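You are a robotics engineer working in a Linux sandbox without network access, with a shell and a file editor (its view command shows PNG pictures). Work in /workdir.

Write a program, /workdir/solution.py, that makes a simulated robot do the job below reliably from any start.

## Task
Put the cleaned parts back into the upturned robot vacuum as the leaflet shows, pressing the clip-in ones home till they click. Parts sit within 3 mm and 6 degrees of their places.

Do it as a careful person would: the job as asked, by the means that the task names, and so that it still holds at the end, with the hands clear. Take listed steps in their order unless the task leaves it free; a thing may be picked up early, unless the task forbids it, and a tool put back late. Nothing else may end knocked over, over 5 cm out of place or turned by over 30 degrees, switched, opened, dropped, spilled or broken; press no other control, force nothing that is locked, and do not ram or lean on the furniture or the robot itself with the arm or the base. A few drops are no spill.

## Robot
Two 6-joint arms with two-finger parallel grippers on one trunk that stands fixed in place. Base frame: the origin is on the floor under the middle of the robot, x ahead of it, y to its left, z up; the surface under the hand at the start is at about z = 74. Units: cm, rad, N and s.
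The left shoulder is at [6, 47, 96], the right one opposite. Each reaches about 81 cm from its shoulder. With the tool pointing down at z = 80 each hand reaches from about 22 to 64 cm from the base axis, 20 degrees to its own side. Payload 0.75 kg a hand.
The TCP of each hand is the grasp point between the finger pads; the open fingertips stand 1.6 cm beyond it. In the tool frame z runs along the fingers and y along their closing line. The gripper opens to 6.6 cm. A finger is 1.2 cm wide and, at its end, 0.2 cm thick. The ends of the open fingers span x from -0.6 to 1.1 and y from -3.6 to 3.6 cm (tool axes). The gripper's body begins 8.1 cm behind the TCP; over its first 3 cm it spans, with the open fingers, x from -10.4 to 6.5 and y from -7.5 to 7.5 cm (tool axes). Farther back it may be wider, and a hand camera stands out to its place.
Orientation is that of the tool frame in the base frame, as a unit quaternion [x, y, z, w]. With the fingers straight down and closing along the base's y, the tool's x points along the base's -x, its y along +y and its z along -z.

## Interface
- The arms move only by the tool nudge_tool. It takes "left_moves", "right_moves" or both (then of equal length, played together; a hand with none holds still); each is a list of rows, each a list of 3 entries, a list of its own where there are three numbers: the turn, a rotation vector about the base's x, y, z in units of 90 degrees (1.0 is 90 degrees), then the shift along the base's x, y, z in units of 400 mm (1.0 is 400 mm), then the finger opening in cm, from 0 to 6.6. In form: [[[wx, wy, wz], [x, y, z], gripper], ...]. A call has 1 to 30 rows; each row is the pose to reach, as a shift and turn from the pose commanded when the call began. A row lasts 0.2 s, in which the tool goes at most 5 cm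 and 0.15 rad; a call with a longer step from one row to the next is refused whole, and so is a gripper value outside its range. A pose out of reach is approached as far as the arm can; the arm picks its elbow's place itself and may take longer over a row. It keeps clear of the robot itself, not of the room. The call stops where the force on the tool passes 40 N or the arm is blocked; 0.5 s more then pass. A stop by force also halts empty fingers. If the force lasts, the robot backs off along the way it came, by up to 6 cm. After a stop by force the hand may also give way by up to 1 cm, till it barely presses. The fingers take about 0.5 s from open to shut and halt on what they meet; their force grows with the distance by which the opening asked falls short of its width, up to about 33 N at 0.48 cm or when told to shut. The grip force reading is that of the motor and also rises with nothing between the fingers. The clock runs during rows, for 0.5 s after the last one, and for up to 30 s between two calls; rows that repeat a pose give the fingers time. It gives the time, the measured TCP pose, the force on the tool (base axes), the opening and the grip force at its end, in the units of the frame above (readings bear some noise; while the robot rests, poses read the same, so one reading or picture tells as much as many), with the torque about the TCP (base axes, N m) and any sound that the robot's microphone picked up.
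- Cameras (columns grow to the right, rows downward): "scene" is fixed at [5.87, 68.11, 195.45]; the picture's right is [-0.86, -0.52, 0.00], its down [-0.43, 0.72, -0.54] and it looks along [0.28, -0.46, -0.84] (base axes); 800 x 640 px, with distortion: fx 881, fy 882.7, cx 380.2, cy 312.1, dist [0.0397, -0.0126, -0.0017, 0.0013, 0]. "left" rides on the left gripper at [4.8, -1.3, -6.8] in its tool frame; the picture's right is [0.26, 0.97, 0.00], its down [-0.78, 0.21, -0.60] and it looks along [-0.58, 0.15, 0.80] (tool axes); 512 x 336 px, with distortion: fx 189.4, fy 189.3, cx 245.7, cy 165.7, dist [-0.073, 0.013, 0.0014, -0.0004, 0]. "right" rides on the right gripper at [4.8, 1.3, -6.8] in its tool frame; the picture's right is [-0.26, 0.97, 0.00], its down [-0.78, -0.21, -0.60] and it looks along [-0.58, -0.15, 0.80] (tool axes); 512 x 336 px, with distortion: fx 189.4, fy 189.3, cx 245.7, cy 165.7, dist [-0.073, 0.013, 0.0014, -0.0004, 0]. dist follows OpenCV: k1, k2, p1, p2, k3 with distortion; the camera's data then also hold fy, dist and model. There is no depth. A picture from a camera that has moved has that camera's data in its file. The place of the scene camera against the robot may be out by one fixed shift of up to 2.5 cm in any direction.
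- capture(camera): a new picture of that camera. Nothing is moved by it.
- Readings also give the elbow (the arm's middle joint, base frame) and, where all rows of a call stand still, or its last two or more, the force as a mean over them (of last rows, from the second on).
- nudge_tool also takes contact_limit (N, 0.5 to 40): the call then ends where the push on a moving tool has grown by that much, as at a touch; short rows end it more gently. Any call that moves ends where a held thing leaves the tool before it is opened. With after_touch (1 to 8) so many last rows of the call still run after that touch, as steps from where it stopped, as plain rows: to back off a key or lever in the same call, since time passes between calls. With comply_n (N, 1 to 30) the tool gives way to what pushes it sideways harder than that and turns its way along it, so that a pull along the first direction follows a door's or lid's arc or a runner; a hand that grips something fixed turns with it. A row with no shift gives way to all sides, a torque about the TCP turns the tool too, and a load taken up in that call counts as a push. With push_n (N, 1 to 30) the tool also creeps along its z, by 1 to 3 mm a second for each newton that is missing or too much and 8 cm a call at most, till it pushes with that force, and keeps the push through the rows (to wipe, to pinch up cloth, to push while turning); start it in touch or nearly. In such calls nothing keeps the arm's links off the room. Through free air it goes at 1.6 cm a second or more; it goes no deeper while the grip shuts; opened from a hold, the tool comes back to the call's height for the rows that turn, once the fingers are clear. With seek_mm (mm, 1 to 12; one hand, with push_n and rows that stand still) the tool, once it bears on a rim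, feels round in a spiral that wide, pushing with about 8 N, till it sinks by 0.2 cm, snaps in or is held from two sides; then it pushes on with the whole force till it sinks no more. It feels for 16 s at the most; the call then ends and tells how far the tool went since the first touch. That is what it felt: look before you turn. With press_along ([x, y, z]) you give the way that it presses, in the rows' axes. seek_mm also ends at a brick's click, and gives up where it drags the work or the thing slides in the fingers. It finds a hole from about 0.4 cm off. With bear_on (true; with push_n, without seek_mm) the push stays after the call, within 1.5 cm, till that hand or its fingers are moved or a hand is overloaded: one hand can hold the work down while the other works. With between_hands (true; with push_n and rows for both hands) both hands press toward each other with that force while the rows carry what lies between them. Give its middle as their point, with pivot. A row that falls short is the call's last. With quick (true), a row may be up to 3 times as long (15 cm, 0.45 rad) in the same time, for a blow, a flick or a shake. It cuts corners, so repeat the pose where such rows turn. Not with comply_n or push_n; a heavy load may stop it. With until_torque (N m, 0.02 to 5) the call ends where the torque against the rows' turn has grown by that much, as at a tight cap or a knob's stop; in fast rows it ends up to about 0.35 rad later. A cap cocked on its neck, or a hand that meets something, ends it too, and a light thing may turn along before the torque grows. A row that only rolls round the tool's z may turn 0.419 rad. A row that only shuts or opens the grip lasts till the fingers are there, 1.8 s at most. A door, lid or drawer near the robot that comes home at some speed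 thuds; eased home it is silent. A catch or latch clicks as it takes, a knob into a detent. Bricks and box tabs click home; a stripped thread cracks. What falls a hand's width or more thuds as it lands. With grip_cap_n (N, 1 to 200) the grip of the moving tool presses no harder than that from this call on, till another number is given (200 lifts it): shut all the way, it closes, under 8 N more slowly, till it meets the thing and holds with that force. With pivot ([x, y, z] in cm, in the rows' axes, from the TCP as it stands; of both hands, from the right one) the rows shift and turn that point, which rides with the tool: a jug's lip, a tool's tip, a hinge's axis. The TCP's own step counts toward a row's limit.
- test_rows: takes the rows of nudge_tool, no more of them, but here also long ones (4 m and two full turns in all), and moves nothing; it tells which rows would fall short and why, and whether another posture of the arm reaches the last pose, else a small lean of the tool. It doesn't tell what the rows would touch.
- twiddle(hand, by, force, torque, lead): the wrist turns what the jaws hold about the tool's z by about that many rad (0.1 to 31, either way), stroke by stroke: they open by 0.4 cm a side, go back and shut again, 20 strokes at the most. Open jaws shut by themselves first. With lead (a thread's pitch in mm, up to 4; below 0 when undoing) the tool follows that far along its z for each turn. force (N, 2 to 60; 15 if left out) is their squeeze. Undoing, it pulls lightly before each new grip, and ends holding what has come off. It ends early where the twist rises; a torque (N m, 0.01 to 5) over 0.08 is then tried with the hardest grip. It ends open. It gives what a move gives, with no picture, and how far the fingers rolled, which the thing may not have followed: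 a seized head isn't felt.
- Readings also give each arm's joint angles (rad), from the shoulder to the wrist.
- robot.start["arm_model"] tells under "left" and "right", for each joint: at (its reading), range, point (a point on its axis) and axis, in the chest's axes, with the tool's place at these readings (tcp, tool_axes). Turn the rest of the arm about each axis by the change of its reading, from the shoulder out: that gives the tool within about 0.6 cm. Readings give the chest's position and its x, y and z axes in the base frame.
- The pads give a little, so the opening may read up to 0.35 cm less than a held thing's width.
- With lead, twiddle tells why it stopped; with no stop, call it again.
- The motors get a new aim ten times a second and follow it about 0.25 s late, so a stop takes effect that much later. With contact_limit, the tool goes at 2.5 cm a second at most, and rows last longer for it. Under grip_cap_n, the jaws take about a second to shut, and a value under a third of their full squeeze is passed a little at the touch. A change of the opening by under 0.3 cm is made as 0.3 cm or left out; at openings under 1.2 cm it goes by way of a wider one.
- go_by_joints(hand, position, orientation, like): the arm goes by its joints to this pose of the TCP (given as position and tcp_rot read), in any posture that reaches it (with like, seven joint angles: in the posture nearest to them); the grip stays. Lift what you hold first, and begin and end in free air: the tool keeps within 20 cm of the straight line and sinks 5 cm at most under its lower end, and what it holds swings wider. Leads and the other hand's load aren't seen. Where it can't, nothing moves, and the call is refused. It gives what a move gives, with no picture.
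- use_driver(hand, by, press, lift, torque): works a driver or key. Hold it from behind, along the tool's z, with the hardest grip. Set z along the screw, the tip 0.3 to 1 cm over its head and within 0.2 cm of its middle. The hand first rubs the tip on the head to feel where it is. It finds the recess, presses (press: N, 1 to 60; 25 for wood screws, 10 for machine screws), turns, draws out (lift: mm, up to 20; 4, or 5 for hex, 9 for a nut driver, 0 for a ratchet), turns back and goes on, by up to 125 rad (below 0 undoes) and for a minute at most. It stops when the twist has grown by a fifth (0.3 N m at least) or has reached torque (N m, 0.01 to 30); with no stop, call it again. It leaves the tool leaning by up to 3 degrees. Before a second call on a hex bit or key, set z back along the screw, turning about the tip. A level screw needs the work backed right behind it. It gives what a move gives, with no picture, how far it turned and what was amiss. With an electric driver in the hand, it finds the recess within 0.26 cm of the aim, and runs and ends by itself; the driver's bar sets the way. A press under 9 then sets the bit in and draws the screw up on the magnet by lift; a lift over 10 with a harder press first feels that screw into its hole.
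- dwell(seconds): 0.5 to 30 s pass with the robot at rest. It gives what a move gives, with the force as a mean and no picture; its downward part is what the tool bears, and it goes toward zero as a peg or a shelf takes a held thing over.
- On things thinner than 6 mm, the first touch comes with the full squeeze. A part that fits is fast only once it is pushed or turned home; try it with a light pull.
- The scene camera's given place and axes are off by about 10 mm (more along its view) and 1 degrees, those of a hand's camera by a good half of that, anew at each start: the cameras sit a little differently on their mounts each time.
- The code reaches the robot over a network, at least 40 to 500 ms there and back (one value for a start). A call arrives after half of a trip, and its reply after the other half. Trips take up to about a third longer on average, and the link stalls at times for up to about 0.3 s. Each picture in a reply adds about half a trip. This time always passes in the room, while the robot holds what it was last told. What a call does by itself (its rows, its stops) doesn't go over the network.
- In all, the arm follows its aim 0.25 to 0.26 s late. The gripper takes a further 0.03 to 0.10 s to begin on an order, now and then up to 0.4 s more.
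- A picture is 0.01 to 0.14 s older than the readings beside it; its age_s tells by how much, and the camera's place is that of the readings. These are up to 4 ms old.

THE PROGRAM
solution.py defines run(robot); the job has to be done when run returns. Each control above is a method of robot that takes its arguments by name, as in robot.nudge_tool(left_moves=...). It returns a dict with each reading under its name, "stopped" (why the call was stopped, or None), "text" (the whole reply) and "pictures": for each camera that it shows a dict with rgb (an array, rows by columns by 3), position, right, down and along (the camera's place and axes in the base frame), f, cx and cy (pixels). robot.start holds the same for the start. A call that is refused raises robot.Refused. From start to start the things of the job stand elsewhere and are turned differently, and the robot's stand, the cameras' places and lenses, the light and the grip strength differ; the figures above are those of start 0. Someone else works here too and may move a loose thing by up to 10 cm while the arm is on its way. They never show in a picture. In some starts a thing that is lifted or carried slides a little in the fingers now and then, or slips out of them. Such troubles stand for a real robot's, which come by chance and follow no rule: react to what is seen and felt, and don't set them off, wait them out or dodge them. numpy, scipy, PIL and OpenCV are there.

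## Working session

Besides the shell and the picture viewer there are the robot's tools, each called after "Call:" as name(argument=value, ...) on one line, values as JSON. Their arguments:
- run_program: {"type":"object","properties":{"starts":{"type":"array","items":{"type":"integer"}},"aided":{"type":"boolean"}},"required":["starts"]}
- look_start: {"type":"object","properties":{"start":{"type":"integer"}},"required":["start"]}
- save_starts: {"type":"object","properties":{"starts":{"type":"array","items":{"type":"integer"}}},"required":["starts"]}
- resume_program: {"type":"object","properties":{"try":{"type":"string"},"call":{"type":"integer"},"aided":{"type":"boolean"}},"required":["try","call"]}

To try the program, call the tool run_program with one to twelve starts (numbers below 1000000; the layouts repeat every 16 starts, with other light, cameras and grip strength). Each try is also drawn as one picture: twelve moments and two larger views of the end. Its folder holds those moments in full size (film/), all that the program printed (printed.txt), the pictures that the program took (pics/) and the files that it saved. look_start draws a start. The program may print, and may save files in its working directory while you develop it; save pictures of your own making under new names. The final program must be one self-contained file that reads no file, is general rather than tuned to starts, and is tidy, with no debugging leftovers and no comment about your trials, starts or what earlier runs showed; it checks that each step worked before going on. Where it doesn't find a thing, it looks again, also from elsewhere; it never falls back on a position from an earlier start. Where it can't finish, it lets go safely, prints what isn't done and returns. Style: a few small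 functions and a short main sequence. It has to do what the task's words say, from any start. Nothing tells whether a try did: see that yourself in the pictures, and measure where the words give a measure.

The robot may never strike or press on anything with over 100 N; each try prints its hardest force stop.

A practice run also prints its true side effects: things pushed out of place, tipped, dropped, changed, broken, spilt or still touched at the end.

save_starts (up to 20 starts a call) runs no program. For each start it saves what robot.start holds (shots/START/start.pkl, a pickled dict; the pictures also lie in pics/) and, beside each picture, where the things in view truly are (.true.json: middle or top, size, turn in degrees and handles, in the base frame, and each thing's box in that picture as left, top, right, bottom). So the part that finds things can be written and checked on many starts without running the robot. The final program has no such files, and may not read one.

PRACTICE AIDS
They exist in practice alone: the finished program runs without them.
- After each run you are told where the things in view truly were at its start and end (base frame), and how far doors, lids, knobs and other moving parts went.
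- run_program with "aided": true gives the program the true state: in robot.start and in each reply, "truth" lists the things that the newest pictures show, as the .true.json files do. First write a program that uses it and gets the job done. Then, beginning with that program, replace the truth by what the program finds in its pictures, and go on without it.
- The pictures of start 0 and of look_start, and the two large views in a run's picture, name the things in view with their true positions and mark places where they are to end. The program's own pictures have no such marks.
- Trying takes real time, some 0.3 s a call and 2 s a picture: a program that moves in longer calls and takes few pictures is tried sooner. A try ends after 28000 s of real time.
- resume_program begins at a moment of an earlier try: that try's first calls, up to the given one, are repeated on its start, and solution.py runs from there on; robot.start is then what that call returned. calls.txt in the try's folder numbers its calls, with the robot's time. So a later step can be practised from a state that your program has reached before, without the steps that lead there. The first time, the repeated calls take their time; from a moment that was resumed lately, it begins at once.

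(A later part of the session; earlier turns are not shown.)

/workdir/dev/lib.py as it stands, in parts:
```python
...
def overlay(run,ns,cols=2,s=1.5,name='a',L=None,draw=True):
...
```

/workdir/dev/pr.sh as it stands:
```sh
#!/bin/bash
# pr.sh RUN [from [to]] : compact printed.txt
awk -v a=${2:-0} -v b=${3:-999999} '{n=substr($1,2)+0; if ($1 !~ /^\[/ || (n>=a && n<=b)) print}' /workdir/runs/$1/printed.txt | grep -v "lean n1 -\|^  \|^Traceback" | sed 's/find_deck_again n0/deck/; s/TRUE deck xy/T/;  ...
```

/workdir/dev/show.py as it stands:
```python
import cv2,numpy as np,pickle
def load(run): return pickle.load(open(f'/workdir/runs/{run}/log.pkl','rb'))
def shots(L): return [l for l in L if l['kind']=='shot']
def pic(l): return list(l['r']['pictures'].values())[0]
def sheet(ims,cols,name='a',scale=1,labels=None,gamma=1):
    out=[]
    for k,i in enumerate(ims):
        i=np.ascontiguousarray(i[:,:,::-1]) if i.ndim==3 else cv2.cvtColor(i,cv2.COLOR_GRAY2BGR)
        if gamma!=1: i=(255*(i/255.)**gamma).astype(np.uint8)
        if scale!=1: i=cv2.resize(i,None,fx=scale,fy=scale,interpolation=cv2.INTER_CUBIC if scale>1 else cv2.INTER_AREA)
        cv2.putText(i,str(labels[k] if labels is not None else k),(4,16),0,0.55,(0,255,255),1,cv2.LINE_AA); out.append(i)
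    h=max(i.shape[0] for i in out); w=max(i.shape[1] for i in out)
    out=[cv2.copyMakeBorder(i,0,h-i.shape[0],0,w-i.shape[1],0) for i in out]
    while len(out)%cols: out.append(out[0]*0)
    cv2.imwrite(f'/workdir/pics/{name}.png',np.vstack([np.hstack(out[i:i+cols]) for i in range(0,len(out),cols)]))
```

Call:
run_program(starts=[0,1,3,8], aided=true)

```text
start 0: the program ran to its end; ended at 5614 s after 2882 calls; force stops 0; side effects: none; picture: runs/014_start0/film.png
truly, at the start (base frame, cm): robot vacuum middle [42.3, -1.5, 77.9], turned -87.0 degrees; battery pack middle [31.6, 22.7, 75.0], turned -61.0 degrees; brush roller middle [31.4, -32.2, 75.4], turned -92.0 degrees; brush roller middle [37.0, -26.5, 75.4], turned -90.0 degrees; foam filter middle [67.3, -42.0, 74.6], turned 9.0 degrees; pleated filter middle [31.6, -52.1, 74.7], turned -48.0 degrees; battery cover middle [49.2, 39.7, 74.5], turned -89.0 degrees; drive wheel unit middle [52.5, 19.6, 76.7], turned -85.0 degrees; drive wheel unit middle [41.8, 22.1, 75.6], turned 86.0 degrees; swivel caster middle [39.1, 34.2, 75.7], turned 125.0 degrees; side brush middle [57.6, 28.0, 74.8], turned 88.0 degrees; side brush middle [55.7, 40.5, 74.8], turned -92.0 degrees; roller guard middle [49.2, -28.8, 75.2], turned -79.0 degrees; dust cassette middle [72.2, -25.0, 76.0], turned 137.0 degrees; cassette lid middle [45.6, -49.5, 74.5], turned 121.0 degrees; leaflet middle [74.1, 28.9, 87.3], turned -93.0 degrees
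truly, at the end (base frame, cm): robot vacuum middle [42.3, -1.5, 77.9], turned -87.0 degrees; brush roller middle [41.1, -1.6, 80.2], turned 93.0 degrees; brush roller middle [44.5, -1.3, 80.2], turned 93.0 degrees; foam filter middle [66.0, -42.3, 74.6], turned 9.0 degrees; battery cover middle [35.3, -1.8, 80.9], turned 93.0 degrees; drive wheel unit middle [52.5, 19.6, 76.7], turned -85.0 degrees; drive wheel unit middle [43.3, -12.0, 82.3], turned 93.0 degrees; side brush middle [32.3, 7.0, 81.9], turned -87.0 degrees; side brush middle [33.2, -10.9, 81.9], turned -88.0 degrees; roller guard middle [42.8, -1.4, 81.5], turned -87.0 degrees; dust cassette middle [69.3, -23.4, 76.0], turned 170.0 degrees; cassette lid middle [69.3, -23.4, 77.9], turned 170.0 degrees
] [-0.2 0.4 -0.4] TRUE deck xy [ 8.9 -9.6] foot 0.1 yaw 0 tilt 1
[2758] approach n6 [-0.05 -0.01 0.09] rot [-0.2 0. -0.3]
[2762] lower n4 above 0.96 off [ 0.08 -0.07] rot [-0.4 0.1 -0.5] F [-2.2 -4.9 4.4]
[2763] lean n1 -3.5 tip [ 33.98 -11.05 82.92] F [-1.6 -4.3 5.8]
[2764] lean n1 -3.5 tip [ 33.97 -11.06 82.91] F [-1.8 -2.8 9.9]
[2765] lean n1 -3.5 tip [ 33.95 -11.05 82.91] F [-0.4 -3. 12.8]
[2766] lean n1 -3.5 tip [ 33.96 -11.05 82.9 ] F [ 0.4 -0.9 17.1]
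[2767] lean n1 -3.5 tip [ 33.96 -11.05 82.89] F [ 1.1 -1.5 19. ]
[2768] lean n1 -3.5 tip [ 33.96 -11.05 82.88] F [ 0.6 -0.6 22.1]
[2769] HEARD snap F [-1.4 -3.5 25.7]
[2769] lean n1 -3.5 tip [ 33.99 -11.1 82.82] F [-1.4 -3.5 25.7]
[2770] lean n1 24.5 tip [ 33.98 -11.08 82.83] F [ 0.1 -0.9 6.5]
[2771] press n23 HOME clicked True
[2775] take_stock n0 missing ['pleated filter']
[2778] take_stock n0 missing ['pleated filter']
[2784] take_stock n0 missing ['pleated filter']
[2826] take_stock n0 missing ['pleated filter']
[2826] choose_route n0 side brush left w2.2 tilt 9/10 turn 0 from [59. 28.] to [33. 7.]
[2835] approach n5 [-0.02 0.05 0.14] rot [-0. 0.7 -0.1]
[2841] lower n6 above -0.01 off [-0.06 -0.04] rot [-0.1 0.6 0.2] F [-2.2 0.4 2.4]
[2844] check n0 q1.07 w2.08 held [-0.04 -0.01 -0.04] [-0.7 0.6 0.4]
[2848] check n0 q1.02 w2.08 held [-0.04 -0.01 -0.04] [-0.7 0.6 0.4]
[2848] find_deck_again n0 q0.56 a177 d [-0.04 -0.13 -0. ] | rel [0.01 0.76 4.55] [-3.1 1.6 0.5] TRUE deck xy [-9.1 -8.8] foot 4.3 yaw 0 tilt 4
[2854] approach n6 [-0.06 -0.03 0.06] rot [0.7 0.2 0.1]
[2858] lower n4 above -0.10 off [0.04 0.02] rot [ 0.4 -0.2 0.2] F [ 4.3 -5.3 1.8]
[2859] check n0 q0.98 w2.08 held [-0.04 -0.01 -0.04] [-0.7 0.6 0.4]
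[2859] find_deck_again n0 q0.65 a90 d [ 0.01 -0.07 -0.26] | rel [0.02 0.06 0.55] [0.2 -0.6 0.5] TRUE deck xy [-9.1 -9.5] foot 0.3 yaw 0 tilt 1
[2869] approach n6 [-0.06 0.07 0.06] rot [ 0.1 0.1 -0.1]
[2872] lower n3 above 1.12 off [-0.04 0.02] rot [ 0.1 0.1 -0.1] F [1. 0.3 7.7]
[2873] lean n1 -3.5 tip [33.03 6.64 82.95] F [-1.7 0.8 8.8]
[2874] lean n1 -3.5 tip [33.03 6.64 82.94] F [-0.3 0.8 11.8]
[2875] lean n1 -3.5 tip [33.04 6.65 82.94] F [-0.6 -0.4 16.2]
[2876] lean n1 -3.5 tip [33.05 6.64 82.93] F [ 1.5 -2. 18.6]
[2877] lean n1 -3.5 tip [33.04 6.67 82.92] F [-1.2 1.9 21. ]
[2878] HEARD snap F [-2.4  4.  24.1]
[2878] lean n1 -3.5 tip [33.04 6.71 82.83] F [-2.4 4. 24.1]
[2879] lean n1 21.0 tip [33.03 6.69 82.82] F [-1.2 1.3 4.6]
[2880] press n18 HOME clicked True
[2882] END cpu 128.070967097

start 1: the program ran to its end; ended at 2060 s after 1351 calls; force stops 0; side effects: none; picture: runs/014_start1/film.png
truly, at the start (base frame, cm): robot vacuum middle [46.2, -8.4, 77.9], turned -89.0 degrees; battery pack middle [41.3, 14.5, 75.0], turned -124.0 degrees; brush roller middle [28.1, -36.5, 75.4], turned 105.0 degrees; brush roller middle [34.8, -33.7, 75.4], turned -86.0 degrees; foam filter middle [35.3, -52.6, 74.6], turned 18.0 degrees; pleated filter middle [47.0, -52.6, 74.7], turned -41.0 degrees; battery cover middle [32.7, 38.8, 74.5], turned 10.0 degrees; drive wheel unit middle [42.0, 25.1, 75.6], turned -141.0 degrees; drive wheel unit middle [47.6, 38.8, 75.6], turned -31.0 degrees; swivel caster middle [32.8, 27.9, 75.7], turned -37.0 degrees; side brush middle [56.2, 17.3, 74.8], turned 81.0 degrees; side brush middle [56.1, 36.4, 74.8], turned 50.0 degrees; roller guard middle [43.9, -35.9, 75.2], turned -101.0 degrees;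 dust cassette middle [62.6, -32.1, 76.0], turned -157.0 degrees; cassette lid middle [57.5, -51.2, 74.5], turned 109.0 degrees; leaflet middle [74.0, 22.0, 87.3], turned -90.0 degrees
truly, at the end (base frame, cm): robot vacuum middle [44.5, -9.2, 77.9], turned -94.0 degrees; brush roller middle [43.4, -9.1, 80.2], turned -94.0 degrees; brush roller middle [46.7, -9.2, 80.2], turned 86.0 degrees; foam filter middle [34.4, -51.4, 74.6], turned 21.0 degrees; battery cover middle [37.5, -8.7, 80.9], turned 86.0 degrees; drive wheel unit middle [45.8, 2.1, 80.7], turned 86.0 degrees; drive wheel unit middle [44.2, -20.5, 80.7], turned 86.0 degrees; swivel caster middle [32.8, 27.9, 75.7], turned -37.0 degrees; side brush middle [34.3, -17.5, 81.9], turned 84.0 degrees; side brush middle [35.5, 0.5, 81.9], turned 86.0 degrees; roller guard middle [45.0, -9.2, 81.5], turned 86.0 degrees; dust cassette middle [53.8, -9.8, 79.4], turned -94.0 degrees; cassette lid middle [53.8, -9.8, 81.3], turned -94.0 degrees
2 -0.05] rot [ 0.2 -0.2 -0.1]
[1258] lower n3 above 0.02 off [0.2 0.02] rot [ 0.4 -0. 0.1] F [-2.6 8.6 0.5]
[1259] check n0 q0.72 w2.05 held [-0.25 0.01 -0.1] [-1.1 10.1 2.1]
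[1259] find_deck_again n0 q0.70 a41 d [ 0.1 -0.03 -0.14] | rel [-0.08 0.13 0.74] [-0.1 0.8 0.0] TRUE deck xy [ 9.1 -9.6] foot 0.5 yaw 178 tilt 1
[1271] approach n6 [-0.01 0. 0.13] rot [-0.1 0.2 -0.2]
[1275] lower n4 above 0.98 off [ 0.12 -0.05] rot [-0. -0. -0.3] F [ 0.1 -0.1 7.9]
[1276] lean n1 -3.5 tip [ 34.64 -17.44 82.89] F [ 2.5 0.5 12.4]
[1277] lean n1 -3.5 tip [ 34.63 -17.44 82.89] F [ 2.6 0.4 13.3]
[1278] lean n1 -3.5 tip [ 34.63 -17.44 82.88] F [ 1.7 1.8 17.7]
[1279] lean n1 -3.5 tip [ 34.63 -17.44 82.87] F [ 2. 0.2 20.2]
[1280] lean n1 -3.5 tip [ 34.64 -17.45 82.85] F [ 2.2 1.2 21.8]
[1281] HEARD snap F [ 0.  -2.1 23.5]
[1281] lean n1 -3.5 tip [ 34.61 -17.48 82.77] F [ 0. -2.1 23.5]
[1282] lean n1 21.0 tip [ 34.6 -17.47 82.77] F [2.9 1. 7.6]
[1283] press n21 HOME clicked True
[1286] choose_route n0 side brush left w2.2 tilt -1/0 turn 180 from [56. 36.] to [36. 0.]
[1294] approach n6 [-0.04 -0.04 0.01] rot [-0.1 -0.1 0.5]
[1299] lower n5 above -0.02 off [-0.06 -0.01] rot [-0.1 -0.2 0.4] F [ 1.6 -1. 2.3]
[1302] check n0 q1.14 w2.08 held [-0.12 0.02 -0.12] [-0.4 -0.5 0.0]
[1305] check n0 q1.09 w2.08 held [-0.12 0.02 -0.12] [-0.4 -0.5 0.0]
[1305] find_deck_again n0 q0.51 a98 d [-0.22 -0.23 0.1 ] | rel [-0.21 0.76 3.68] [1.0 1.9 -0.5] TRUE deck xy [-9.2 -9.1] foot 3.7 yaw 179 tilt 1
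[1319] approach n14 [-0.01 -0.04 -0.12] rot [0.6 0.1 0. ]
[1324] lower n5 above -0.18 off [0.08 0.02] rot [0.6 0.1 0.1] F [ 5.8 -9.2 -0.5]
[1325] check n0 q1.04 w2.08 held [-0.12 0.02 -0.12] [-0.4 -0.5 0.0]
[1325] find_deck_again n0 q0.59 a53 d [ 0.07 -0.01 -0.02] | rel [-0.05 0.05 0.4] [0.1 0.6 0.4] TRUE deck xy [-9. -9.7] foot 0.3 yaw -180 tilt 1
[1337] approach n6 [-0.1 0.01 0.13] rot [ 0.6 0. -0.8]
[1341] lower n4 above 1.01 off [ 0.01 -0.11] rot [-0.1 -0.5 -0.8] F [ 3. -6.1 6.2]
[1342] lean n1 -3.5 tip [35.22 0.26 82.97] F [ 4. -8.9 9.7]
[1343] lean n1 -3.5 tip [35.21 0.28 82.97] F [ 0.9 -1.4 10.7]
[1344] lean n1 -3.5 tip [35.21 0.31 82.92] F [ 1.5 -4.2 12.8]
[1345] lean n1 -3.5 tip [35.21 0.32 82.91] F [ 1.9 -5.7 18.5]
[1346] lean n1 -3.5 tip [35.2 0.34 82.91] F [-3.4 1.7 19.1]
[1347] HEARD snap F [-1.1  1.9 20.8]
[1347] lean n1 -3.5 tip [35.21 0.27 82.82] F [-1.1 1.9 20.8]
[1348] lean n1 21.0 tip [35.18 0.28 82.84] F [-1. -2.2 2.1]
[1349] press n21 HOME clicked True
[1351] END cpu 49.400861282

start 3: the program ran to its end; ended at 696 s after 437 calls; force stops 0; side effects: none; picture: runs/014_start3/film.png
truly, at the start (base frame, cm): robot vacuum middle [40.8, -12.5, 77.9], turned -90.0 degrees; battery pack middle [29.5, 9.7, 75.0], turned -57.0 degrees; brush roller middle [23.2, -37.3, 75.4], turned 95.0 degrees; brush roller middle [29.6, -42.2, 75.4], turned -91.0 degrees; foam filter middle [23.6, -49.1, 74.6], turned 78.0 degrees; pleated filter middle [26.7, -60.6, 74.7], turned -123.0 degrees; battery cover middle [39.5, 38.1, 74.5], turned 119.0 degrees; drive wheel unit middle [40.3, 13.3, 75.6], turned 126.0 degrees; drive wheel unit middle [26.3, 22.4, 75.6], turned -131.0 degrees; swivel caster middle [22.0, 7.4, 75.7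], turned -42.0 degrees; side brush middle [51.4, 9.1, 74.8], turned -61.0 degrees; side brush middle [53.4, 26.9, 74.8], turned 80.0 degrees; roller guard middle [42.7, -43.7, 75.2], turned -98.0 degrees; dust cassette middle [57.3, -43.4, 76.0], turned 150.0 degrees; cassette lid middle [46.4, -60.3, 74.5], turned -31.0 degrees; leaflet middle [69.8, 17.1, 87.3], turned -89.0 degrees
truly, at the end (base frame, cm): robot vacuum middle [40.8, -12.5, 77.9], turned -90.0 degrees; brush roller middle [39.6, -12.5, 80.2], turned -90.0 degrees; brush roller middle [42.9, -12.6, 80.2], turned -90.0 degrees; foam filter middle [23.6, -49.1, 74.6], turned 78.0 degrees; pleated filter middle [26.7, -60.6, 74.7], turned -123.0 degrees; battery cover middle [33.8, -12.6, 80.9], turned -90.0 degrees; swivel caster middle [22.0, 7.4, 75.7], turned -42.0 degrees; roller guard middle [41.3, -12.5, 81.5], turned 90.0 degrees; dust cassette middle [50.1, -12.5, 79.4], turned -89.0 degrees; cassette lid middle [46.4, -60.3, 74.5], turned -31.0 degrees; leaflet middle [69.8, 17.1, 87.3], turned -89.0 degrees
icked True
[378] choose_route n0 dust cassette right w0.2 tilt -5/-5 turn 0 from [ 58. -44.] to [ 50. -13.]
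[387] approach n6 [-0.15 -0.04 -0.04] rot [ 0.3 0.2 -0.4]
[393] lower n6 above -0.05 off [-0.03 -0.02] rot [ 0.3 -0. -0.2] F [2. 0.6 2. ]
[396] check n0 q1.20 w0.12 held [0.04 0.1 -0.11] [0.2 0.0 0.4]
[399] check n0 q1.14 w0.12 held [0.08 0.06 -0.23] [0.4 0.1 0.3]
[399] find_deck_again n0 q0.68 a135 d [ 0. 0.04 -0.01] | rel [0.04 -0.29 6.2] [-3.0 0.6 0.3] TRUE deck xy [0. 9.1] foot 2.5 yaw 1 tilt 3
[407] approach n8 [-0.01 0.04 -0.06] rot [-1.1 0.7 0.3]
[415] lower n8 above -0.02 off [-0.02 0.02] rot [-0.6 0. 0.3] F [0.2 0.2 1. ]
[416] check n0 q1.08 w0.12 held [0.08 0.06 -0.23] [0.4 0.1 0.3]
[416] find_deck_again n0 q0.73 a115 d [ 0.09 -0. -0.03] | rel [-0.04 -0.02 1.28] [-0.2 -0.9 0.1] TRUE deck xy [0. 9.2] foot -2.2 yaw 1 tilt 0
[425] approach n5 [-0.07 -0. 0.12] rot [ 0.1 -0.2 -0.3]
[429] lower n4 above 0.86 off [-0.06 0.15] rot [ 0.1 -0.3 -0. ] F [-1. 0.4 5. ]
[430] lean n1 -3.5 tip [ 50.65 -12.87 81.65] F [2.7 2.3 7.4]
[431] lean n1 -3.5 tip [ 50.64 -12.88 81.65] F [-3.7 -2.3 9.4]
[432] lean n1 -3.5 tip [ 50.63 -12.9 81.64] F [-3.7 -1.8 12.5]
[433] lean n1 -3.5 tip [ 50.64 -12.9 81.63] F [ 2. 2.5 17.4]
[434] lean n1 -3.5 tip [ 50.64 -12.91 81.63] F [-0.9 -0.4 19.9]
[435] HEARD snap F [ 4.3  3.7 24.5]
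[435] lean n1 -3.5 tip [ 50.64 -12.9 81.53] F [ 4.3 3.7 24.5]
[436] lean n1 21.0 tip [ 50.64 -12.9 81.56] F [0.5 2.7 3. ]
[437] press n18 HOME clicked True
Traceback (most recent call last):
  File "solution.py", line 1627, in run
    try: do_step(bench,step)
         ~~~~~~~^^^^^^^^^^^^
  File "solution.py", line 1527, in do_step
    if advance(bench, step, part, shunned):
       ~~~~~~~^^^^^^^^^^^^^^^^^^^^^^^^^^^^
  File "solution.py", line 1501, in advance
    locate(bench, part)
    ~~~~~~^^^^^^^^^^^^^
  File "solution.py", line 1492, in locate
    take_stock(bench, photograph(bench, nearer_side(part.place[:3, 3]), [part.place[:3, 3]], 22))
    ~~~~~~~~~~^^^^^^^^^^^^^^^^^^^^^^^^^^^^^^^^^^^^^^^^^^^^^^^^^^^^^^^^^^^^^^^^^^^^^^^^^^^^^^^^^^^
  File "solution.py", line 1582, in g
    n=NCALL[0]; r=f(*a,**k); msg=after(r,*a,**k)
                  ~^^^^^^^^
  File "solution.py", line 1172, in take_stock
    fit = examine(part.kind, part.place, pictures, bench.casing + bench.hiders(pictures[0], part))
                                                                               ~~~~~~~~^^^
IndexError: list index out of range
[437] END cpu 18.887672777

start 8: the program ran to its end; ended at 1230 s after 798 calls; force stops 0; side effects: none; picture: runs/014_start8/film.png
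truly, at the start (base frame, cm): robot vacuum middle [37.7, -6.6, 77.9], turned -88.0 degrees; battery pack middle [31.3, 15.5, 75.0], turned 50.0 degrees; brush roller middle [31.9, -26.3, 75.4], turned 5.0 degrees; brush roller middle [67.1, -25.9, 75.4], turned 94.0 degrees; foam filter middle [43.7, -27.1, 74.6], turned -96.0 degrees; pleated filter middle [35.3, -56.3, 74.7], turned -97.0 degrees; battery cover middle [38.1, 43.3, 74.5], turned 84.0 degrees; drive wheel unit middle [26.4, 39.6, 75.6], turned -101.0 degrees; drive wheel unit middle [43.1, 18.3, 75.6], turned -91.0 degrees; swivel caster middle [34.5, 28.3, 75.7], turned -134.0 degrees; side brush middle [52.6, 26.2, 74.8], turned 63.0 degrees; side brush middle [52.6, 37.4, 74.8], turned -107.0 degrees; roller guard middle [28.9, -39.3, 75.2], turned 170.0 degrees; dust cassette middle [52.0, -34.3, 76.0], turned -94.0 degrees; cassette lid middle [51.0, -46.7, 74.5], turned -171.0 degrees; leaflet middle [68.6, 24.1, 87.3], turned -91.0 degrees
truly, at the end (base frame, cm): robot vacuum middle [36.8, -7.6, 77.9], turned -89.0 degrees; brush roller middle [35.7, -7.6, 80.2], turned 91.0 degrees; brush roller middle [67.1, -25.9, 75.4], turned 94.0 degrees; foam filter middle [43.0, -26.9, 74.6], turned -99.0 degrees; battery cover middle [29.8, -7.7, 80.9], turned -89.0 degrees; drive wheel unit middle [26.4, 39.6, 75.6], turned -101.0 degrees; drive wheel unit middle [43.1, 18.3, 75.6], turned -91.0 degrees; swivel caster middle [24.4, -7.8, 81.3], turned 87.0 degrees; side brush middle [52.6, 26.2, 74.8], turned 63.0 degrees; side brush middle [52.6, 37.4, 74.8], turned -107.0 degrees; roller guard middle [37.3, -7.6, 81.5], turned -89.0 degrees; dust cassette middle [46.1, -7.4, 79.4],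 turned -90.0 degrees; cassette lid middle [46.1, -7.4, 81.3], turned -90.0 degrees
t 6
[756] approach n5 [-0.07 0.07 0.07] rot [ 0.1 0.1 -0.1]
[760] lower n4 above 0.88 off [-0.03 -0.05] rot [ 0.8 0.3 -0.1] F [-3.8 12.5 1.2]
[761] check n0 q1.18 w2.94 held [-0.18 0.07 -0.04] [1.6 3.4 -0.0]
[761] find_deck_again n0 q0.74 a51 d [0.04 0.02 0.01] | rel [0.02 -0.05 1.34] [-0.2 0.7 -0.1] TRUE deck xy [ -0. -12.4] foot -0.4 yaw 175 tilt 4
[763] check n0 q1.24 w2.92 held [-0.18 0.07 -0.04] [1.6 3.4 -0.0]
[763] find_deck_again n0 q0.76 a54 d [-0.05 -0.01 -0.01] | rel [-0.13 -0.1 3.15] [-0.6 1.8 -0.1] TRUE deck xy [ -0.1 -12.4] foot 1.4 yaw 175 tilt 5
[770] approach n7 [-0.05 0.06 -0.01] rot [-0.4 -0.1 0.4]
[775] lower n5 above -0.03 off [ 0.04 -0.04] rot [ 0. -0.1 0.4] F [-2.7 4.9 1.1]
[776] check n0 q1.09 w2.92 held [0.06 0.01 -0.16] [0.6 -4.1 0.1]
[776] find_deck_again n0 q0.67 a52 d [0.01 0.03 0.04] | rel [-0.02 -0.09 0.48] [-6.7 2.8 0.2] TRUE deck xy [ -0. -12.3] foot -1.3 yaw 175 tilt 4
[787] approach n7 [-0.05 0.08 -0.03] rot [ 0.1 -0. -0. ]
[791] lower n4 above 0.91 off [-0.03 -0.1 ] rot [-0.4 -0.1 0. ] F [ 1.3 -3.4 3.9]
[792] lean n1 -3.5 tip [24.49 -7.99 83.08] F [-0.7 1.9 4.5]
[793] lean n1 -3.5 tip [24.48 -7.98 83.06] F [-0.4 1.9 8.7]
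[794] lean n1 -3.5 tip [24.48 -7.99 83.07] F [ 1.2 -3.2 12.9]
[795] lean n1 -3.5 tip [24.45 -7.91 83.04] F [-1.1 -1.3 14.2]
[796] HEARD snap F [ 1.2 -3.6 17.7]
[796] lean n1 -3.5 tip [24.48 -7.96 82.95] F [ 1.2 -3.6 17.7]
[797] lean n1 17.5 tip [24.46 -7.94 82.97] F [-0.7 2.9 1.3]
[798] press n19 HOME clicked True
Traceback (most recent call last):
  File "solution.py", line 1627, in run
    try: do_step(bench,step)
         ~~~~~~~^^^^^^^^^^^^
  File "solution.py", line 1527, in do_step
    if advance(bench, step, part, shunned):
       ~~~~~~~^^^^^^^^^^^^^^^^^^^^^^^^^^^^
  File "solution.py", line 1501, in advance
    locate(bench, part)
    ~~~~~~^^^^^^^^^^^^^
  File "solution.py", line 1492, in locate
    take_stock(bench, photograph(bench, nearer_side(part.place[:3, 3]), [part.place[:3, 3]], 22))
    ~~~~~~~~~~^^^^^^^^^^^^^^^^^^^^^^^^^^^^^^^^^^^^^^^^^^^^^^^^^^^^^^^^^^^^^^^^^^^^^^^^^^^^^^^^^^^
  File "solution.py", line 1582, in g
    n=NCALL[0]; r=f(*a,**k); msg=after(r,*a,**k)
                  ~^^^^^^^^
  File "solution.py", line 1172, in take_stock
    fit = examine(part.kind, part.place, pictures, bench.casing + bench.hiders(pictures[0], part))
                                                                               ~~~~~~~~^^^
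IndexError: list index out of range
[798] END cpu 26.866466514
```

```bash
cd /workdir; cat > dev/sm.sh <<'EOF'
#!/bin/bash
# sm.sh RUN : one-line-per-event summary
grep -v "lean n1\|approach n\|lower n\|check n\|find_deck_again\|^  \|^Traceback" /workdir/runs/$1/printed.txt | sed 's/choose_route n0/>/; s/take_stock n0//; s/TRUE deck xy/T/' | uniq -f1 | awk -v a=${2:-0} -v b=${3:-999999} '{ if ($1 ~ /^\[/) n=substr($1,2)+0; if (n>=a && n<=b) print}' | cut -c1-130
EOF
chmod +x dev/sm.sh; dev/sm.sh 014_start1; echo; dev/sm.sh 014_start8
```

```text
[52] deck [46.24 -8.37 81.07] -89.19716613706802
[97] > battery pack left w3.8 tilt 25/25 turn 180 from [41. 14.] to [39. -8.]
[145] press n15 HOME clicked False
[149] > battery cover left w5.0 tilt 25/25 turn 180 from [33. 39.] to [39. -9.]
[207] HEARD snap F [ 5.8  4.4 18.6]
[209] press n22 HOME clicked True
[211] > green roller right w2.6 tilt -5/-5 turn 0 from [ 35. -34.] to [48. -8.]
[263] press n14 HOME clicked False
[266] > red roller right w2.6 tilt -10/-10 turn 0 from [ 28. -36.] to [45. -8.]
[324] press n20 HOME clicked False
[327] > roller guard right w0.8 tilt 1/0 turn 0 from [ 44. -36.] to [47. -8.]
[380] HEARD snap F [-0.8 -2.3 21.4]
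[382] press n20 HOME clicked True
[385] > dust cassette right w5.6 tilt -21/-20 turn 0 from [ 63. -32.] to [56. -8.]
[443] HEARD snap F [ 7.2  7.5 22.9]
[445] press n20 HOME clicked True
[448] > foam filter right w5.2 tilt 16/15 turn 0 from [ 35. -53.] to [ 56. -11.]
the foam filter is not in the fingers
[467] > foam filter right w4.6 tilt 25/25 turn 0 from [ 35. -52.] to [ 56. -11.]
the foam filter is not in the fingers
[486] > foam filter right w5.2 tilt -15/-15 turn 0 from [ 35. -52.] to [ 56. -11.]
the foam filter is not in the fingers
[507] > foam filter right w5.2 tilt 20/20 turn 180 from [ 35. -52.] to [ 56. -11.]
the foam filter is not in the fingers
[527] > foam filter right w5.2 tilt -20/-20 turn 180 from [ 35. -52.] to [ 56. -11.]
the foam filter is not in the fingers
[547] > foam filter right w5.2 tilt 40/40 turn 0 from [ 35. -52.] to [ 56. -11.]
the foam filter is not in the fingers
[566] > foam filter right w5.2 tilt 15/15 turn 0 from [ 35. -52.] to [ 56. -11.]
the foam filter is not in the fingers
[584] > foam filter right w4.6 tilt 25/25 turn 0 from [ 35. -51.] to [ 56. -11.]
the foam filter is not in the fingers
[600] STEP FAILED the foam filter could not be brought to its place
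[602]  missing ['foam filter']
[604] > pleated filter right w5.2 tilt 19/20 turn 0 from [ 47. -53.] to [ 56. -11.]
[653] press n17 NOT HOME clicked False
[656] lies_in_bay n3 True [-0.06 0.01 -1.11] [1.7 -5.7 -1.3] T [2.9 9.3] foot -3.2 yaw -180 tilt 0 vac [45.3, -8.9] -92.0
[669] press n13 NOT HOME clicked False
[672] lies_in_bay n3 False [0.03 -0.79 1.14] [-20.3 -2.1 -0.2] T [2.9 9.4] foot -3.2 yaw -180 tilt 0 vac [44.6, -9.2] -94.0
the pleated filter lies askew
[673] STOP None [('right hand out of reach, approached as far as the arm can', 'row 2 (row 2: the arm is stretched; short by 0.8 c
no way was found to bring the pleated filter to its place
[674] STOP None [('right hand out of reach, approached as far as the arm can', 'row 1 (row 1: the arm is stretched; short by 0.5 c
no way was found to bring the pleated filter to its place
[675] STOP None [('right hand out of reach, approached as far as the arm can', 'row 1 (row 1: the arm is stretched; short by 0.7 c
no way was found to bring the pleated filter to its place
[676] STOP None [('right hand out of reach, approached as far as the arm can', 'row 1 (row 1: the arm is stretched; short by 0.7 c
no way was found to bring the pleated filter to its place
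[677] STOP None [('right hand out of reach, approached as far as the arm can', 'row 1 (row 1: the arm is stretched; short by 0.8 c
no way was found to bring the pleated filter to its place
[678] STOP None [('right hand out of reach, approached as far as the arm can', 'row 1 (row 1: the arm is stretched; short by 0.7 c
no way was found to bring the pleated filter to its place
[679] STOP None [('right hand out of reach, approached as far as the arm can', 'row 1 (row 1: the arm is stretched; short by 0.7 c
no way was found to bring the pleated filter to its place
[680] STOP None [('right hand out of reach, approached as far as the arm can', 'row 1 (row 1: the arm is stretched; short by 0.7 c
[680] STEP FAILED the pleated filter could not be brought to its place
[683] > cassette lid right w5.6 tilt -14/-15 turn 0 from [ 57. -51.] to [ 54. -10.]
[743] HEARD snap F [ 1.5  0.8 16.6]
[745] press n20 HOME clicked True
no way was found to bring the swivel caster to its place
[770] STEP FAILED the swivel caster could not be brought to its place
[773] > wheel unit left w5.0 tilt 0/0 turn None from [45. 40.] to [34. 11.]
the fingers met something above the wheel unit
[788] > wheel unit left w5.0 tilt 35/-55 turn None from [45. 40.] to [39. -0.]
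[832] > wheel unit right w1.9 tilt -5/-5 turn 0 from [39. -0.] to [ 44. -20.]
[902] HEARD snap F [ 0.3  1.6 13.7]
[906] press n15 HOME clicked True
[909] > wheel unit left w5.0 tilt -40/50 turn 0 from [44. 27.] to [46. 2.]
[1174] HEARD snap F [ 4.8 -1.8 20.3]
[1176] press n26 HOME clicked True
[1179] > side brush left w2.2 tilt -40/-40 turn 180 from [56. 17.] to [ 34. -18.]
[1281] HEARD snap F [ 0.  -2.1 23.5]
[1283] press n21 HOME clicked True
[1286] > side brush left w2.2 tilt -1/0 turn 180 from [56. 36.] to [36. 0.]
[1347] HEARD snap F [-1.1  1.9 20.8]
[1349] press n21 HOME clicked True
[1351] END cpu 49.400861282

[51] deck [38.11 -6.53 81.03] -87.71723007054104
[94]  missing ['cassette lid']
[97] > battery pack left w3.8 tilt -10/-10 turn 180 from [32. 15.] to [31. -7.]
[154] press n14 HOME clicked False
[157] > battery cover left w5.0 tilt -10/-10 turn 0 from [38. 43.] to [31. -7.]
[206] HEARD snap F [ 1.3 -0.2 17.8]
[208] press n18 HOME clicked True
no way was found to bring the green roller to its place
[235] STEP FAILED the green roller could not be brought to its place
[237] > red roller right w2.6 tilt 5/5 turn 180 from [ 32. -26.] to [37. -7.]
[301] press n12 HOME clicked False
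[304] > roller guard right w0.8 tilt 15/15 turn 0 from [ 29. -39.] to [38. -7.]
[367] HEARD snap F [ 1.6 -0.1 24.7]
[369] press n18 HOME clicked True
[372] > dust cassette right w0.2 tilt -10/-10 turn 0 from [ 53. -34.] to [47. -6.]
[440] HEARD snap F [ 1.4  0.6 21.3]
[442] press n19 HOME clicked True
[445] > foam filter right w4.6 tilt -1/0 turn 0 from [ 44. -27.] to [47. -9.]
the foam filter is not in the fingers
[462] > foam filter right w4.6 tilt 10/10 turn 180 from [ 44. -27.] to [47. -9.]
the foam filter is not in the fingers
[481] > foam filter right w5.2 tilt 25/25 turn 0 from [ 45. -27.] to [47. -9.]
the foam filter is not in the fingers
[499] > foam filter right w4.6 tilt -25/-25 turn 180 from [ 44. -27.] to [47. -9.]
the foam filter is not in the fingers
[525] > foam filter right w4.6 tilt 35/35 turn 180 from [ 44. -27.] to [47. -9.]
the foam filter is not in the fingers
[547] > foam filter right w4.6 tilt 0/0 turn 0 from [ 44. -27.] to [47. -9.]
the foam filter is not in the fingers
[566] > foam filter right w5.2 tilt -25/-25 turn 0 from [ 44. -27.] to [47. -9.]
the foam filter is not in the fingers
[586] > foam filter right w4.6 tilt 5/5 turn 180 from [ 44. -27.] to [47. -9.]
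the foam filter is not in the fingers
[604] STEP FAILED the foam filter could not be brought to its place
[607]  missing ['foam filter']
[609] > pleated filter right w4.6 tilt 10/10 turn 180 from [ 36. -56.] to [47. -9.]
[656] press n14 NOT HOME clicked False
[659] lies_in_bay n3 True [-0.02 0.22 -0.58] [5.8 -0.9 0.2] T [3. 9.3] foot -3.2 yaw -1 tilt 0 vac [37.5, -6.9] -88.0
[672] press n13 NOT HOME clicked False
[674] lies_in_bay n2 True [0.17 -0.03 -1.17] [0.5 -0.3 0.7] T [2.9 9.4] foot -3.2 yaw 0 tilt 0 vac [36.8, -7.6] -89.0
the pleated filter lies in its place, but was not felt to go home
[677] > cassette lid right w5.6 tilt -1/0 turn 180 from [ 52. -47.] to [47. -8.]
[723] HEARD snap F [-3.  -3.1 15.1]
[725] press n18 HOME clicked True
[729] > swivel caster left w3.1 tilt 4/5 turn 0 from [35. 28.] to [25. -8.]
[796] HEARD snap F [ 1.2 -3.6 17.7]
[798] press n19 HOME clicked True
IndexError: list index out of range
[798] END cpu 26.866466514
```

View /workdir/runs/014_start1/film.png

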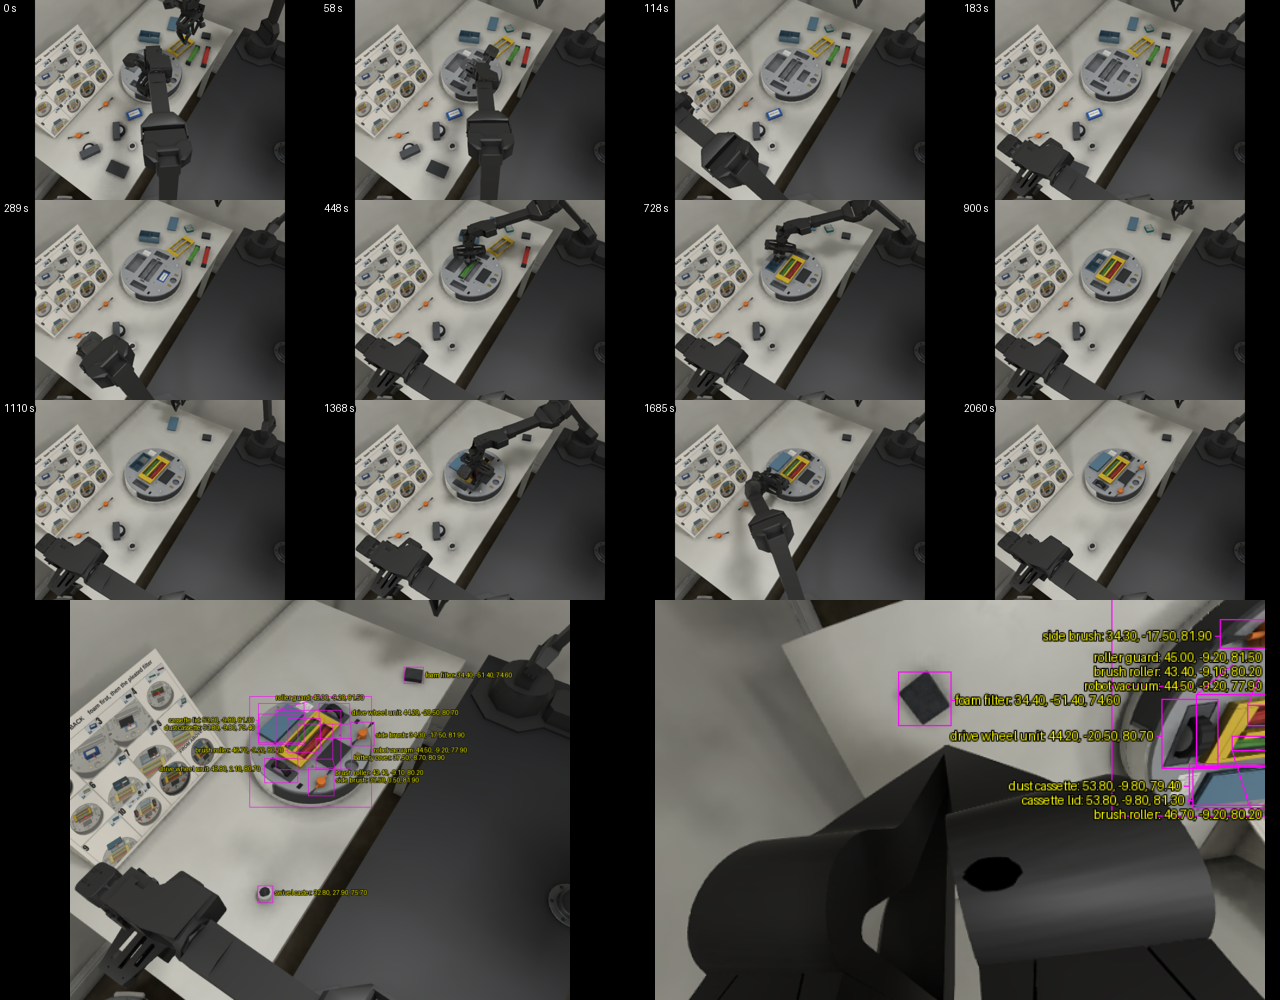

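```bash
cd /workdir; ls -l --time-style=full-iso runs/014_*/printed.txt runs/014_*/log.pkl | cut -c24-; dev/sm.sh 014_start0 | grep -v "foam filter is not\|> foam" | head -70
```

```text
t 261591433 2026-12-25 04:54:08.506220853 +0000 runs/014_start0/log.pkl
t     26217 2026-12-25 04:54:08.602220856 +0000 runs/014_start0/printed.txt
t  44769256 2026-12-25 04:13:17.002131252 +0000 runs/014_start1/log.pkl
t     28804 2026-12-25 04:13:17.010131253 +0000 runs/014_start1/printed.txt
t  18725326 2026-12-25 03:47:16.338074211 +0000 runs/014_start3/log.pkl
t      8930 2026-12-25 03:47:16.342074211 +0000 runs/014_start3/printed.txt
t  33709745 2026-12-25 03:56:07.474093624 +0000 runs/014_start8/log.pkl
t     15761 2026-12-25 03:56:07.482093624 +0000 runs/014_start8/printed.txt
[52] deck [42.97 -1.77 81.03] -87.77808211496169
[96] > battery pack left w3.8 tilt 10/10 turn 0 from [33. 22.] to [36. -2.]
[144] press n14 HOME clicked False
[147] > battery cover left w5.0 tilt -5/-5 turn 0 from [50. 39.] to [36. -2.]
[202] HEARD snap F [ 1.  -1.7 18. ]
[204] press n22 HOME clicked True
[208] > green roller right w2.6 tilt -5/-5 turn 180 from [ 37. -27.] to [45. -2.]
[211] find_again n0 NOT FOUND
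[213] > green roller right w2.6 tilt -10/-10 turn 0 from [ 37. -33.] to [45. -2.]
[273] press n14 HOME clicked False
[276] > red roller right w2.6 tilt -5/-5 turn 0 from [ 32. -32.] to [42. -2.]
[326] press n14 HOME clicked False
[329] > roller guard right w0.8 tilt 0/0 turn 180 from [ 50. -29.] to [43. -2.]
[384] HEARD snap F [-0.4  0.2 27.1]
[386] press n20 HOME clicked True
no way was found to bring the dust cassette to its place
[411] STEP FAILED the dust cassette could not be brought to its place
[555] STEP FAILED the foam filter could not be brought to its place
[558]  missing ['foam filter']
[560] > pleated filter right w5.2 tilt 41/39 turn 180 from [ 32. -52.] to [ 71. -24.]
[637] press n29 NOT HOME clicked False
[640] lies_in_bay n3 LOST T [22.5 23.4] foot -6.6 yaw -101 tilt 0 vac [42.3, -1.5] -87.0
the pleated filter lies askew
[643]  missing ['pleated filter']
the pleated filter was not found
[695]  missing ['pleated filter']
the pleated filter was not found
[747]  missing ['pleated filter']
the pleated filter was not found
[799]  missing ['pleated filter']
the pleated filter was not found
[851]  missing ['pleated filter']
the pleated filter was not found
[903]  missing ['pleated filter']
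the pleated filter was not found
[955]  missing ['pleated filter']
the pleated filter was not found
[1004] STEP FAILED the pleated filter could not be brought to its place
[1007]  missing ['pleated filter']
[1057] > cassette lid right w5.6 tilt -29/-30 turn 0 from [ 45. -50.] to [ 70. -24.]
[1139] HEARD snap F [-3.2 -2.  18.3]
[1141] press n19 HOME clicked True
[1145]  missing ['pleated filter']
[1196] > swivel caster left w3.1 tilt 4/5 turn 180 from [40. 34.] to [31. -2.]
[1201]  missing ['pleated filter']
[1252] > swivel caster left w3.1 tilt 4/0 turn 0 from [40. 34.] to [31. -2.]
[1257]  missing ['pleated filter']
[1308] > swivel caster left w3.1 tilt -4/0 turn 180 from [40. 34.] to [31. -2.]
[1315]  missing ['pleated filter']
[1366] > swivel caster left w3.1 tilt -3/0 turn 180 from [40. 34.] to [31. -2.]
[1373]  missing ['pleated filter']
[1424] > swivel caster left w3.1 tilt 4/5 turn 180 from [40. 34.] to [31. -2.]
[1429]  missing ['pleated filter']
[1480] > swivel caster left w3.1 tilt -2/0 turn 180 from [40. 34.] to [31. -2.]
[1487]  missing ['pleated filter']
[1538] > swivel caster left w3.1 tilt 4/5 turn 180 from [40. 34.] to [31. -2.]
[1543]  missing ['pleated filter']
[1594] > swivel caster left w3.1 tilt -3/0 turn 180 from [40. 34.] to [31. -2.]
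[1598] STEP FAILED the swivel caster could not be brought to its place
[1601]  missing ['pleated filter']
[1652] > wheel unit left w5.0 tilt -35/55 turn None from [42. 19.] to [36. 6.]
the fingers met something above the wheel unit
[1675]  missing ['pleated filter']
[1726] > wheel unit left w5.0 tilt 40/-50 turn None from [42. 19.] to [36. 6.]
the fingers met something above the wheel unit
[1745]  missing ['pleated filter']
[1796] > wheel unit left w5.0 tilt -35/55 turn None from [43. 19.] to [36. 6.]
the fingers met something above the wheel unit
[1815]  missing ['pleated filter']
[1866] > wheel unit left w5.0 tilt 45/-45 turn 0 from [43. 19.] to [ 44. -13.]
```

```bash
cd /workdir/dev; cat > t2.py <<'EOF'
from lib import *
L=load('014_start8')
for l in L:
    if 455<=l['n']<=462 and l['call']=='nudge_tool':
        r=l['r']; print(l['n'],l['args']['right_moves'][-1][2],r['right_gripper_width'],r['right_gripper_force'],[t for t in r.get('truth',[]) if 'foam' in t['name']])
ns=[l['n'] for l in L if l['call']=='capture' and 445<l['n']<482]; print(ns)
overlay('014_start8',ns[:4],L=L,s=1)
EOF
python3 t2.py; cd ..; dev/pr.sh 014_start1 773 1000 | cut -c1-135
```

```text
455 6.3999999999999995 6.6 0.0 [{'name': 'foam filter', 'centre': [43.7, -27.1, 74.6], 'size': [5.2, 4.6, 1.3], 'yaw': -96.0, 'tilt': 0, 'foot_top_z': [74.0, 75.3]}]
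456 6.3999999999999995 6.6 0.0 [{'name': 'foam filter', 'centre': [43.7, -27.1, 74.6], 'size': [5.2, 4.6, 1.3], 'yaw': -96.0, 'tilt': 0, 'foot_top_z': [74.0, 75.3]}]
457 0.0 2.31 31.7 [{'name': 'foam filter', 'centre': [43.7, -27.1, 74.6], 'size': [5.2, 4.6, 1.3], 'yaw': -96.0, 'tilt': 0, 'foot_top_z': [74.0, 75.3]}]
458 0.0 2.31 31.9 [{'name': 'foam filter', 'centre': [44.0, -27.0, 77.3], 'size': [5.2, 4.6, 1.3], 'yaw': -96.0, 'tilt': 1, 'foot_top_z': [76.6, 78.0]}]
460 0.0 2.31 30.8 [{'name': 'foam filter', 'centre': [44.0, -27.0, 80.2], 'size': [5.2, 4.6, 1.3], 'yaw': -97.0, 'tilt': 1, 'foot_top_z': [79.6, 80.9]}]
461 6.6 6.6 0.0 [{'name': 'foam filter', 'centre': [44.0, -26.9, 74.6], 'size': [5.2, 4.6, 1.3], 'yaw': -97.0, 'tilt': 0, 'foot_top_z': [74.0, 75.3]}]
[447, 459, 462, 465, 477, 481]
the foam filter is not in the fingers
the foam filter is not in the fingers
the foam filter is not in the fingers
the foam filter is not in the fingers
the foam filter is not in the fingers
the foam filter is not in the fingers
the foam filter is not in the fingers
the foam filter is not in the fingers
the pleated filter lies askew
no way was found to bring the pleated filter to its place
no way was found to bring the pleated filter to its place
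no way was found to bring the pleated filter to its place
no way was found to bring the pleated filter to its place
no way was found to bring the pleated filter to its place
no way was found to bring the pleated filter to its place
no way was found to bring the pleated filter to its place
no way was found to bring the swivel caster to its place
no way was found to bring the swivel caster to its place
no way was found to bring the swivel caster to its place
no way was found to bring the swivel caster to its place
no way was found to bring the swivel caster to its place
no way was found to bring the swivel caster to its place
no way was found to bring the swivel caster to its place
no way was found to bring the swivel caster to its place
[773] choose_route n0 wheel unit left w5.0 tilt 0/0 turn None from [45. 40.] to [34. 11.]
[782] approach n7 [-0.03 0.02 0.02] rot [-0. 0.1 -0.4]
[785] lower n3 above 2.03 off [ 0.05 -0.03] rot [-0. -0.1 -0.4] F [-0.8 1.1 5. ]
the fingers met something above the wheel unit
[788] choose_route n0 wheel unit left w5.0 tilt 35/-55 turn None from [45. 40.] to [39. -0.]
[796] approach n6 [-0.01 -0.06 0.03] rot [0. 0.8 0.3]
[805] lower n9 above -0.06 off [ 0.08 -0.02] rot [0.1 0.7 0.1] F [-9. 2.5 1.1]
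[808] chk q1.06 w4.75 held [0.45 0.03 0.21] [-0.0 -1.2 -0.1]
[811] chk q0.95 w4.70 held [0.41 0.03 0.39] [0.4 1.8 0.2]
[818] approach n7 [0.01 0. 0.13] rot [0.7 0.5 0.6]
[829] lower n11 above 0.24 off [ 0.09 -0.31] rot [0.4 0.4 0. ] F [-0.5 0.9 -0.9]
[832] choose_route n0 wheel unit right w1.9 tilt -5/-5 turn 0 from [39. -0.] to [ 44. -20.]
[840] approach n3 [-0.18 -0.17 0.09] rot [-1.5 0.9 0.2]
[851] lower n11 above 0.03 off [0.03 0. ] rot [-0.7 0.2 -0.4] F [-4.8 -6. -0.1]
[854] chk q0.76 w1.73 held [-0.02 0.04 0.13] [0.3 3.0 -0.3]
[857] chk q0.91 w1.73 held [-0.07 0.03 0.08] [-0.3 0.5 -0.1]
[857] deck q0.77 a48 d [ 0.01 0.06 -0.12] | rel [0.21 -0.07 6.82] [3.2 -1.8 -0.5] T [11.5 0.4] foot 3.4 yaw -180 tilt 4
[863] approach n6 [ 0.03 -0. 0.09] rot [-0.3 0.6 -0.2]
[867] lower n4 above 2.70 off [0.07 0.06] rot [-0.6 1.2 -0.2] F [-4.6 -2.8 -1.9]
[868] chk q0.80 w1.73 held [-0.07 0.03 0.08] [-0.3 0.5 -0.1]
[868] deck q0.67 a53 d [0.06 0.03 0.06] | rel [-0.13 0.06 2.65] [-1.1 -0.6 -0.1] T [11.3 0.7] foot -0.5 yaw -180 tilt 1
[870] chk q0.85 w1.73 held [-0.07 0.03 0.08] [-0.3 0.5 -0.1]
[870] deck q0.65 a51 d [ 0.02 0.01 -0.04] | rel [-0.1 0.03 4.97] [-1.8 -1.3 0.1] T [11.3 0.7] foot 1.7 yaw -180 tilt 2
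[877] approach n7 [-0. -0.06 0.05] rot [ 0. -0.2 -0.2]
[887] lower n10 above 0.86 off [0. 0.1] rot [ 0.5 -0.9 0. ] F [-3.1 1.1 9.5]
[888] chk q1.01 w1.73 held [-0.02 0.06 -0.09] [-0.7 1.6 0.2]
[888] deck q0.70 a53 d [-0. -0.05 0.05] | rel [-0.15 -0.12 1.25] [-0.3 1.1 -0.2] T [11.4 0.5] foot -2.1 yaw -180 tilt 2
[898] approach n6 [-0.01 -0. 0.33] rot [-0.3 -0.1 0.1]
[902] HEARD snap F [ 0.3  1.6 13.7]
[905] lower n7 above 0.75 off [0.12 0.06] rot [ 0.6 -1.4 0.1] F [ 0.4 1.6 14.9]
[906] press n15 HOME clicked True
[909] choose_route n0 wheel unit left w5.0 tilt -40/50 turn 0 from [44. 27.] to [46. 2.]
[918] approach n6 [0.01 0.04 0.13] rot [ 0.1 -0.1 0.2]
[927] lower n9 above -0.02 off [0.03 0.01] rot [-0.4 -0.5 -0.5] F [-1.7 0.5 2.6]
[930] chk q1.03 w4.78 held [-0.24 0.0 0.18] [-0.8 -0.1 0.6]
[933] chk q0.72 w4.78 held [-0.09 -0.02 0.02] [-1.5 -5.0 1.4]
[933] deck q0.59 a234 d [-0.03 -0.1 -0.02] | rel [-0.34 0.2 5.04] [-1.4 6.1 -0.1] T [-11.2 0.7] foot 1.8 yaw -179 tilt 2
[949] approach n16 [-0.05 -0.02 -0.03] rot [ 0. 0. -0.1]
[952] lower n3 above 2.65 off [-0. -0.09] rot [-0.6 -0.3 -0.3] F [-1.4 1.4 3.1]
[953] chk q0.75 w4.78 held [-0.11 -0.02 -0.01] [-1.0 -7.1 1.5]
[953] deck q0.63 a242 d [-0. -0.01 0.01] | rel [-0.1 0.05 2.9] [0.6 1.5 0.1] T [-11.1 0.4] foot -0.3 yaw -179 tilt 6
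[955] chk q0.77 w4.78 held [-0.14 -0.01 -0.03] [-1.2 -2.3 2.1]
[955] deck q0.62 a238 d [-0.01 0.02 0.01] | rel [-0.27 -0.41 3.92] [-0.8 -1.8 -0.3] T [-11.4 0. ] foot 0.5 yaw -179 tilt 6
[962] approach n7 [-0.06 0.01 0.05] rot [-0.2 -0.6 -0.2]
[966] lower n4 above 2.71 off [-0.01 -0.13] rot [-0.9 -0.8 -0.5] F [ 2.5 -1.9 3.3]
[967] chk q0.75 w4.78 held [-0.16 0.0 -0.02] [-0.6 -5.6 2.1]
[967] deck q0.62 a228 d [ 0.02 -0.05 -0. ] | rel [-0.11 0.05 2.93] [1.2 2.4 0.2] T [-11.1 0.4] foot -0.3 yaw -179 tilt 5
[969] chk q0.72 w4.78 held [-0.35 0.02 0.11] [-0.3 3.9 1.9]
[969] deck q0.59 a227 d [-0.02 0.01 -0. ] | rel [-0.25 -0.33 3.88] [-0.5 -5.3 0.6] T [-11.6 0.1] foot 0.5 yaw -178 tilt 9
[985] approach n16 [-0.01 0.02 0.11] rot [-0. -0. 0.]
[992] lower n7 above 1.50 off [-0.02 -0.17] rot [ 0.2 0.8 -0.3] F [-6. 6.3 2.4]
[993] chk q0.83 w4.78 held [-0.19 0.04 0.2] [0.0 -1.1 1.4]
[993] deck q0.69 a212 d [ 0.01 -0.01 -0.01] | rel [-0.08 0.07 1.8] [-0.9 5.2 0.1] T [-11.1 0.5] foot -1.5 yaw -179 tilt 4
[995] chk q0.75 w4.75 held [-0.28 0.05 0.28] [-0.1 -0.4 1.5]
[995] deck q0.61 a209 d [-0. 0.01 0. ] | rel [-0.18 -0.2 3.16] [-2.1 5.5 0.1] T [-11.1 0.3] foot 0.0 yaw -179 tilt 4
```

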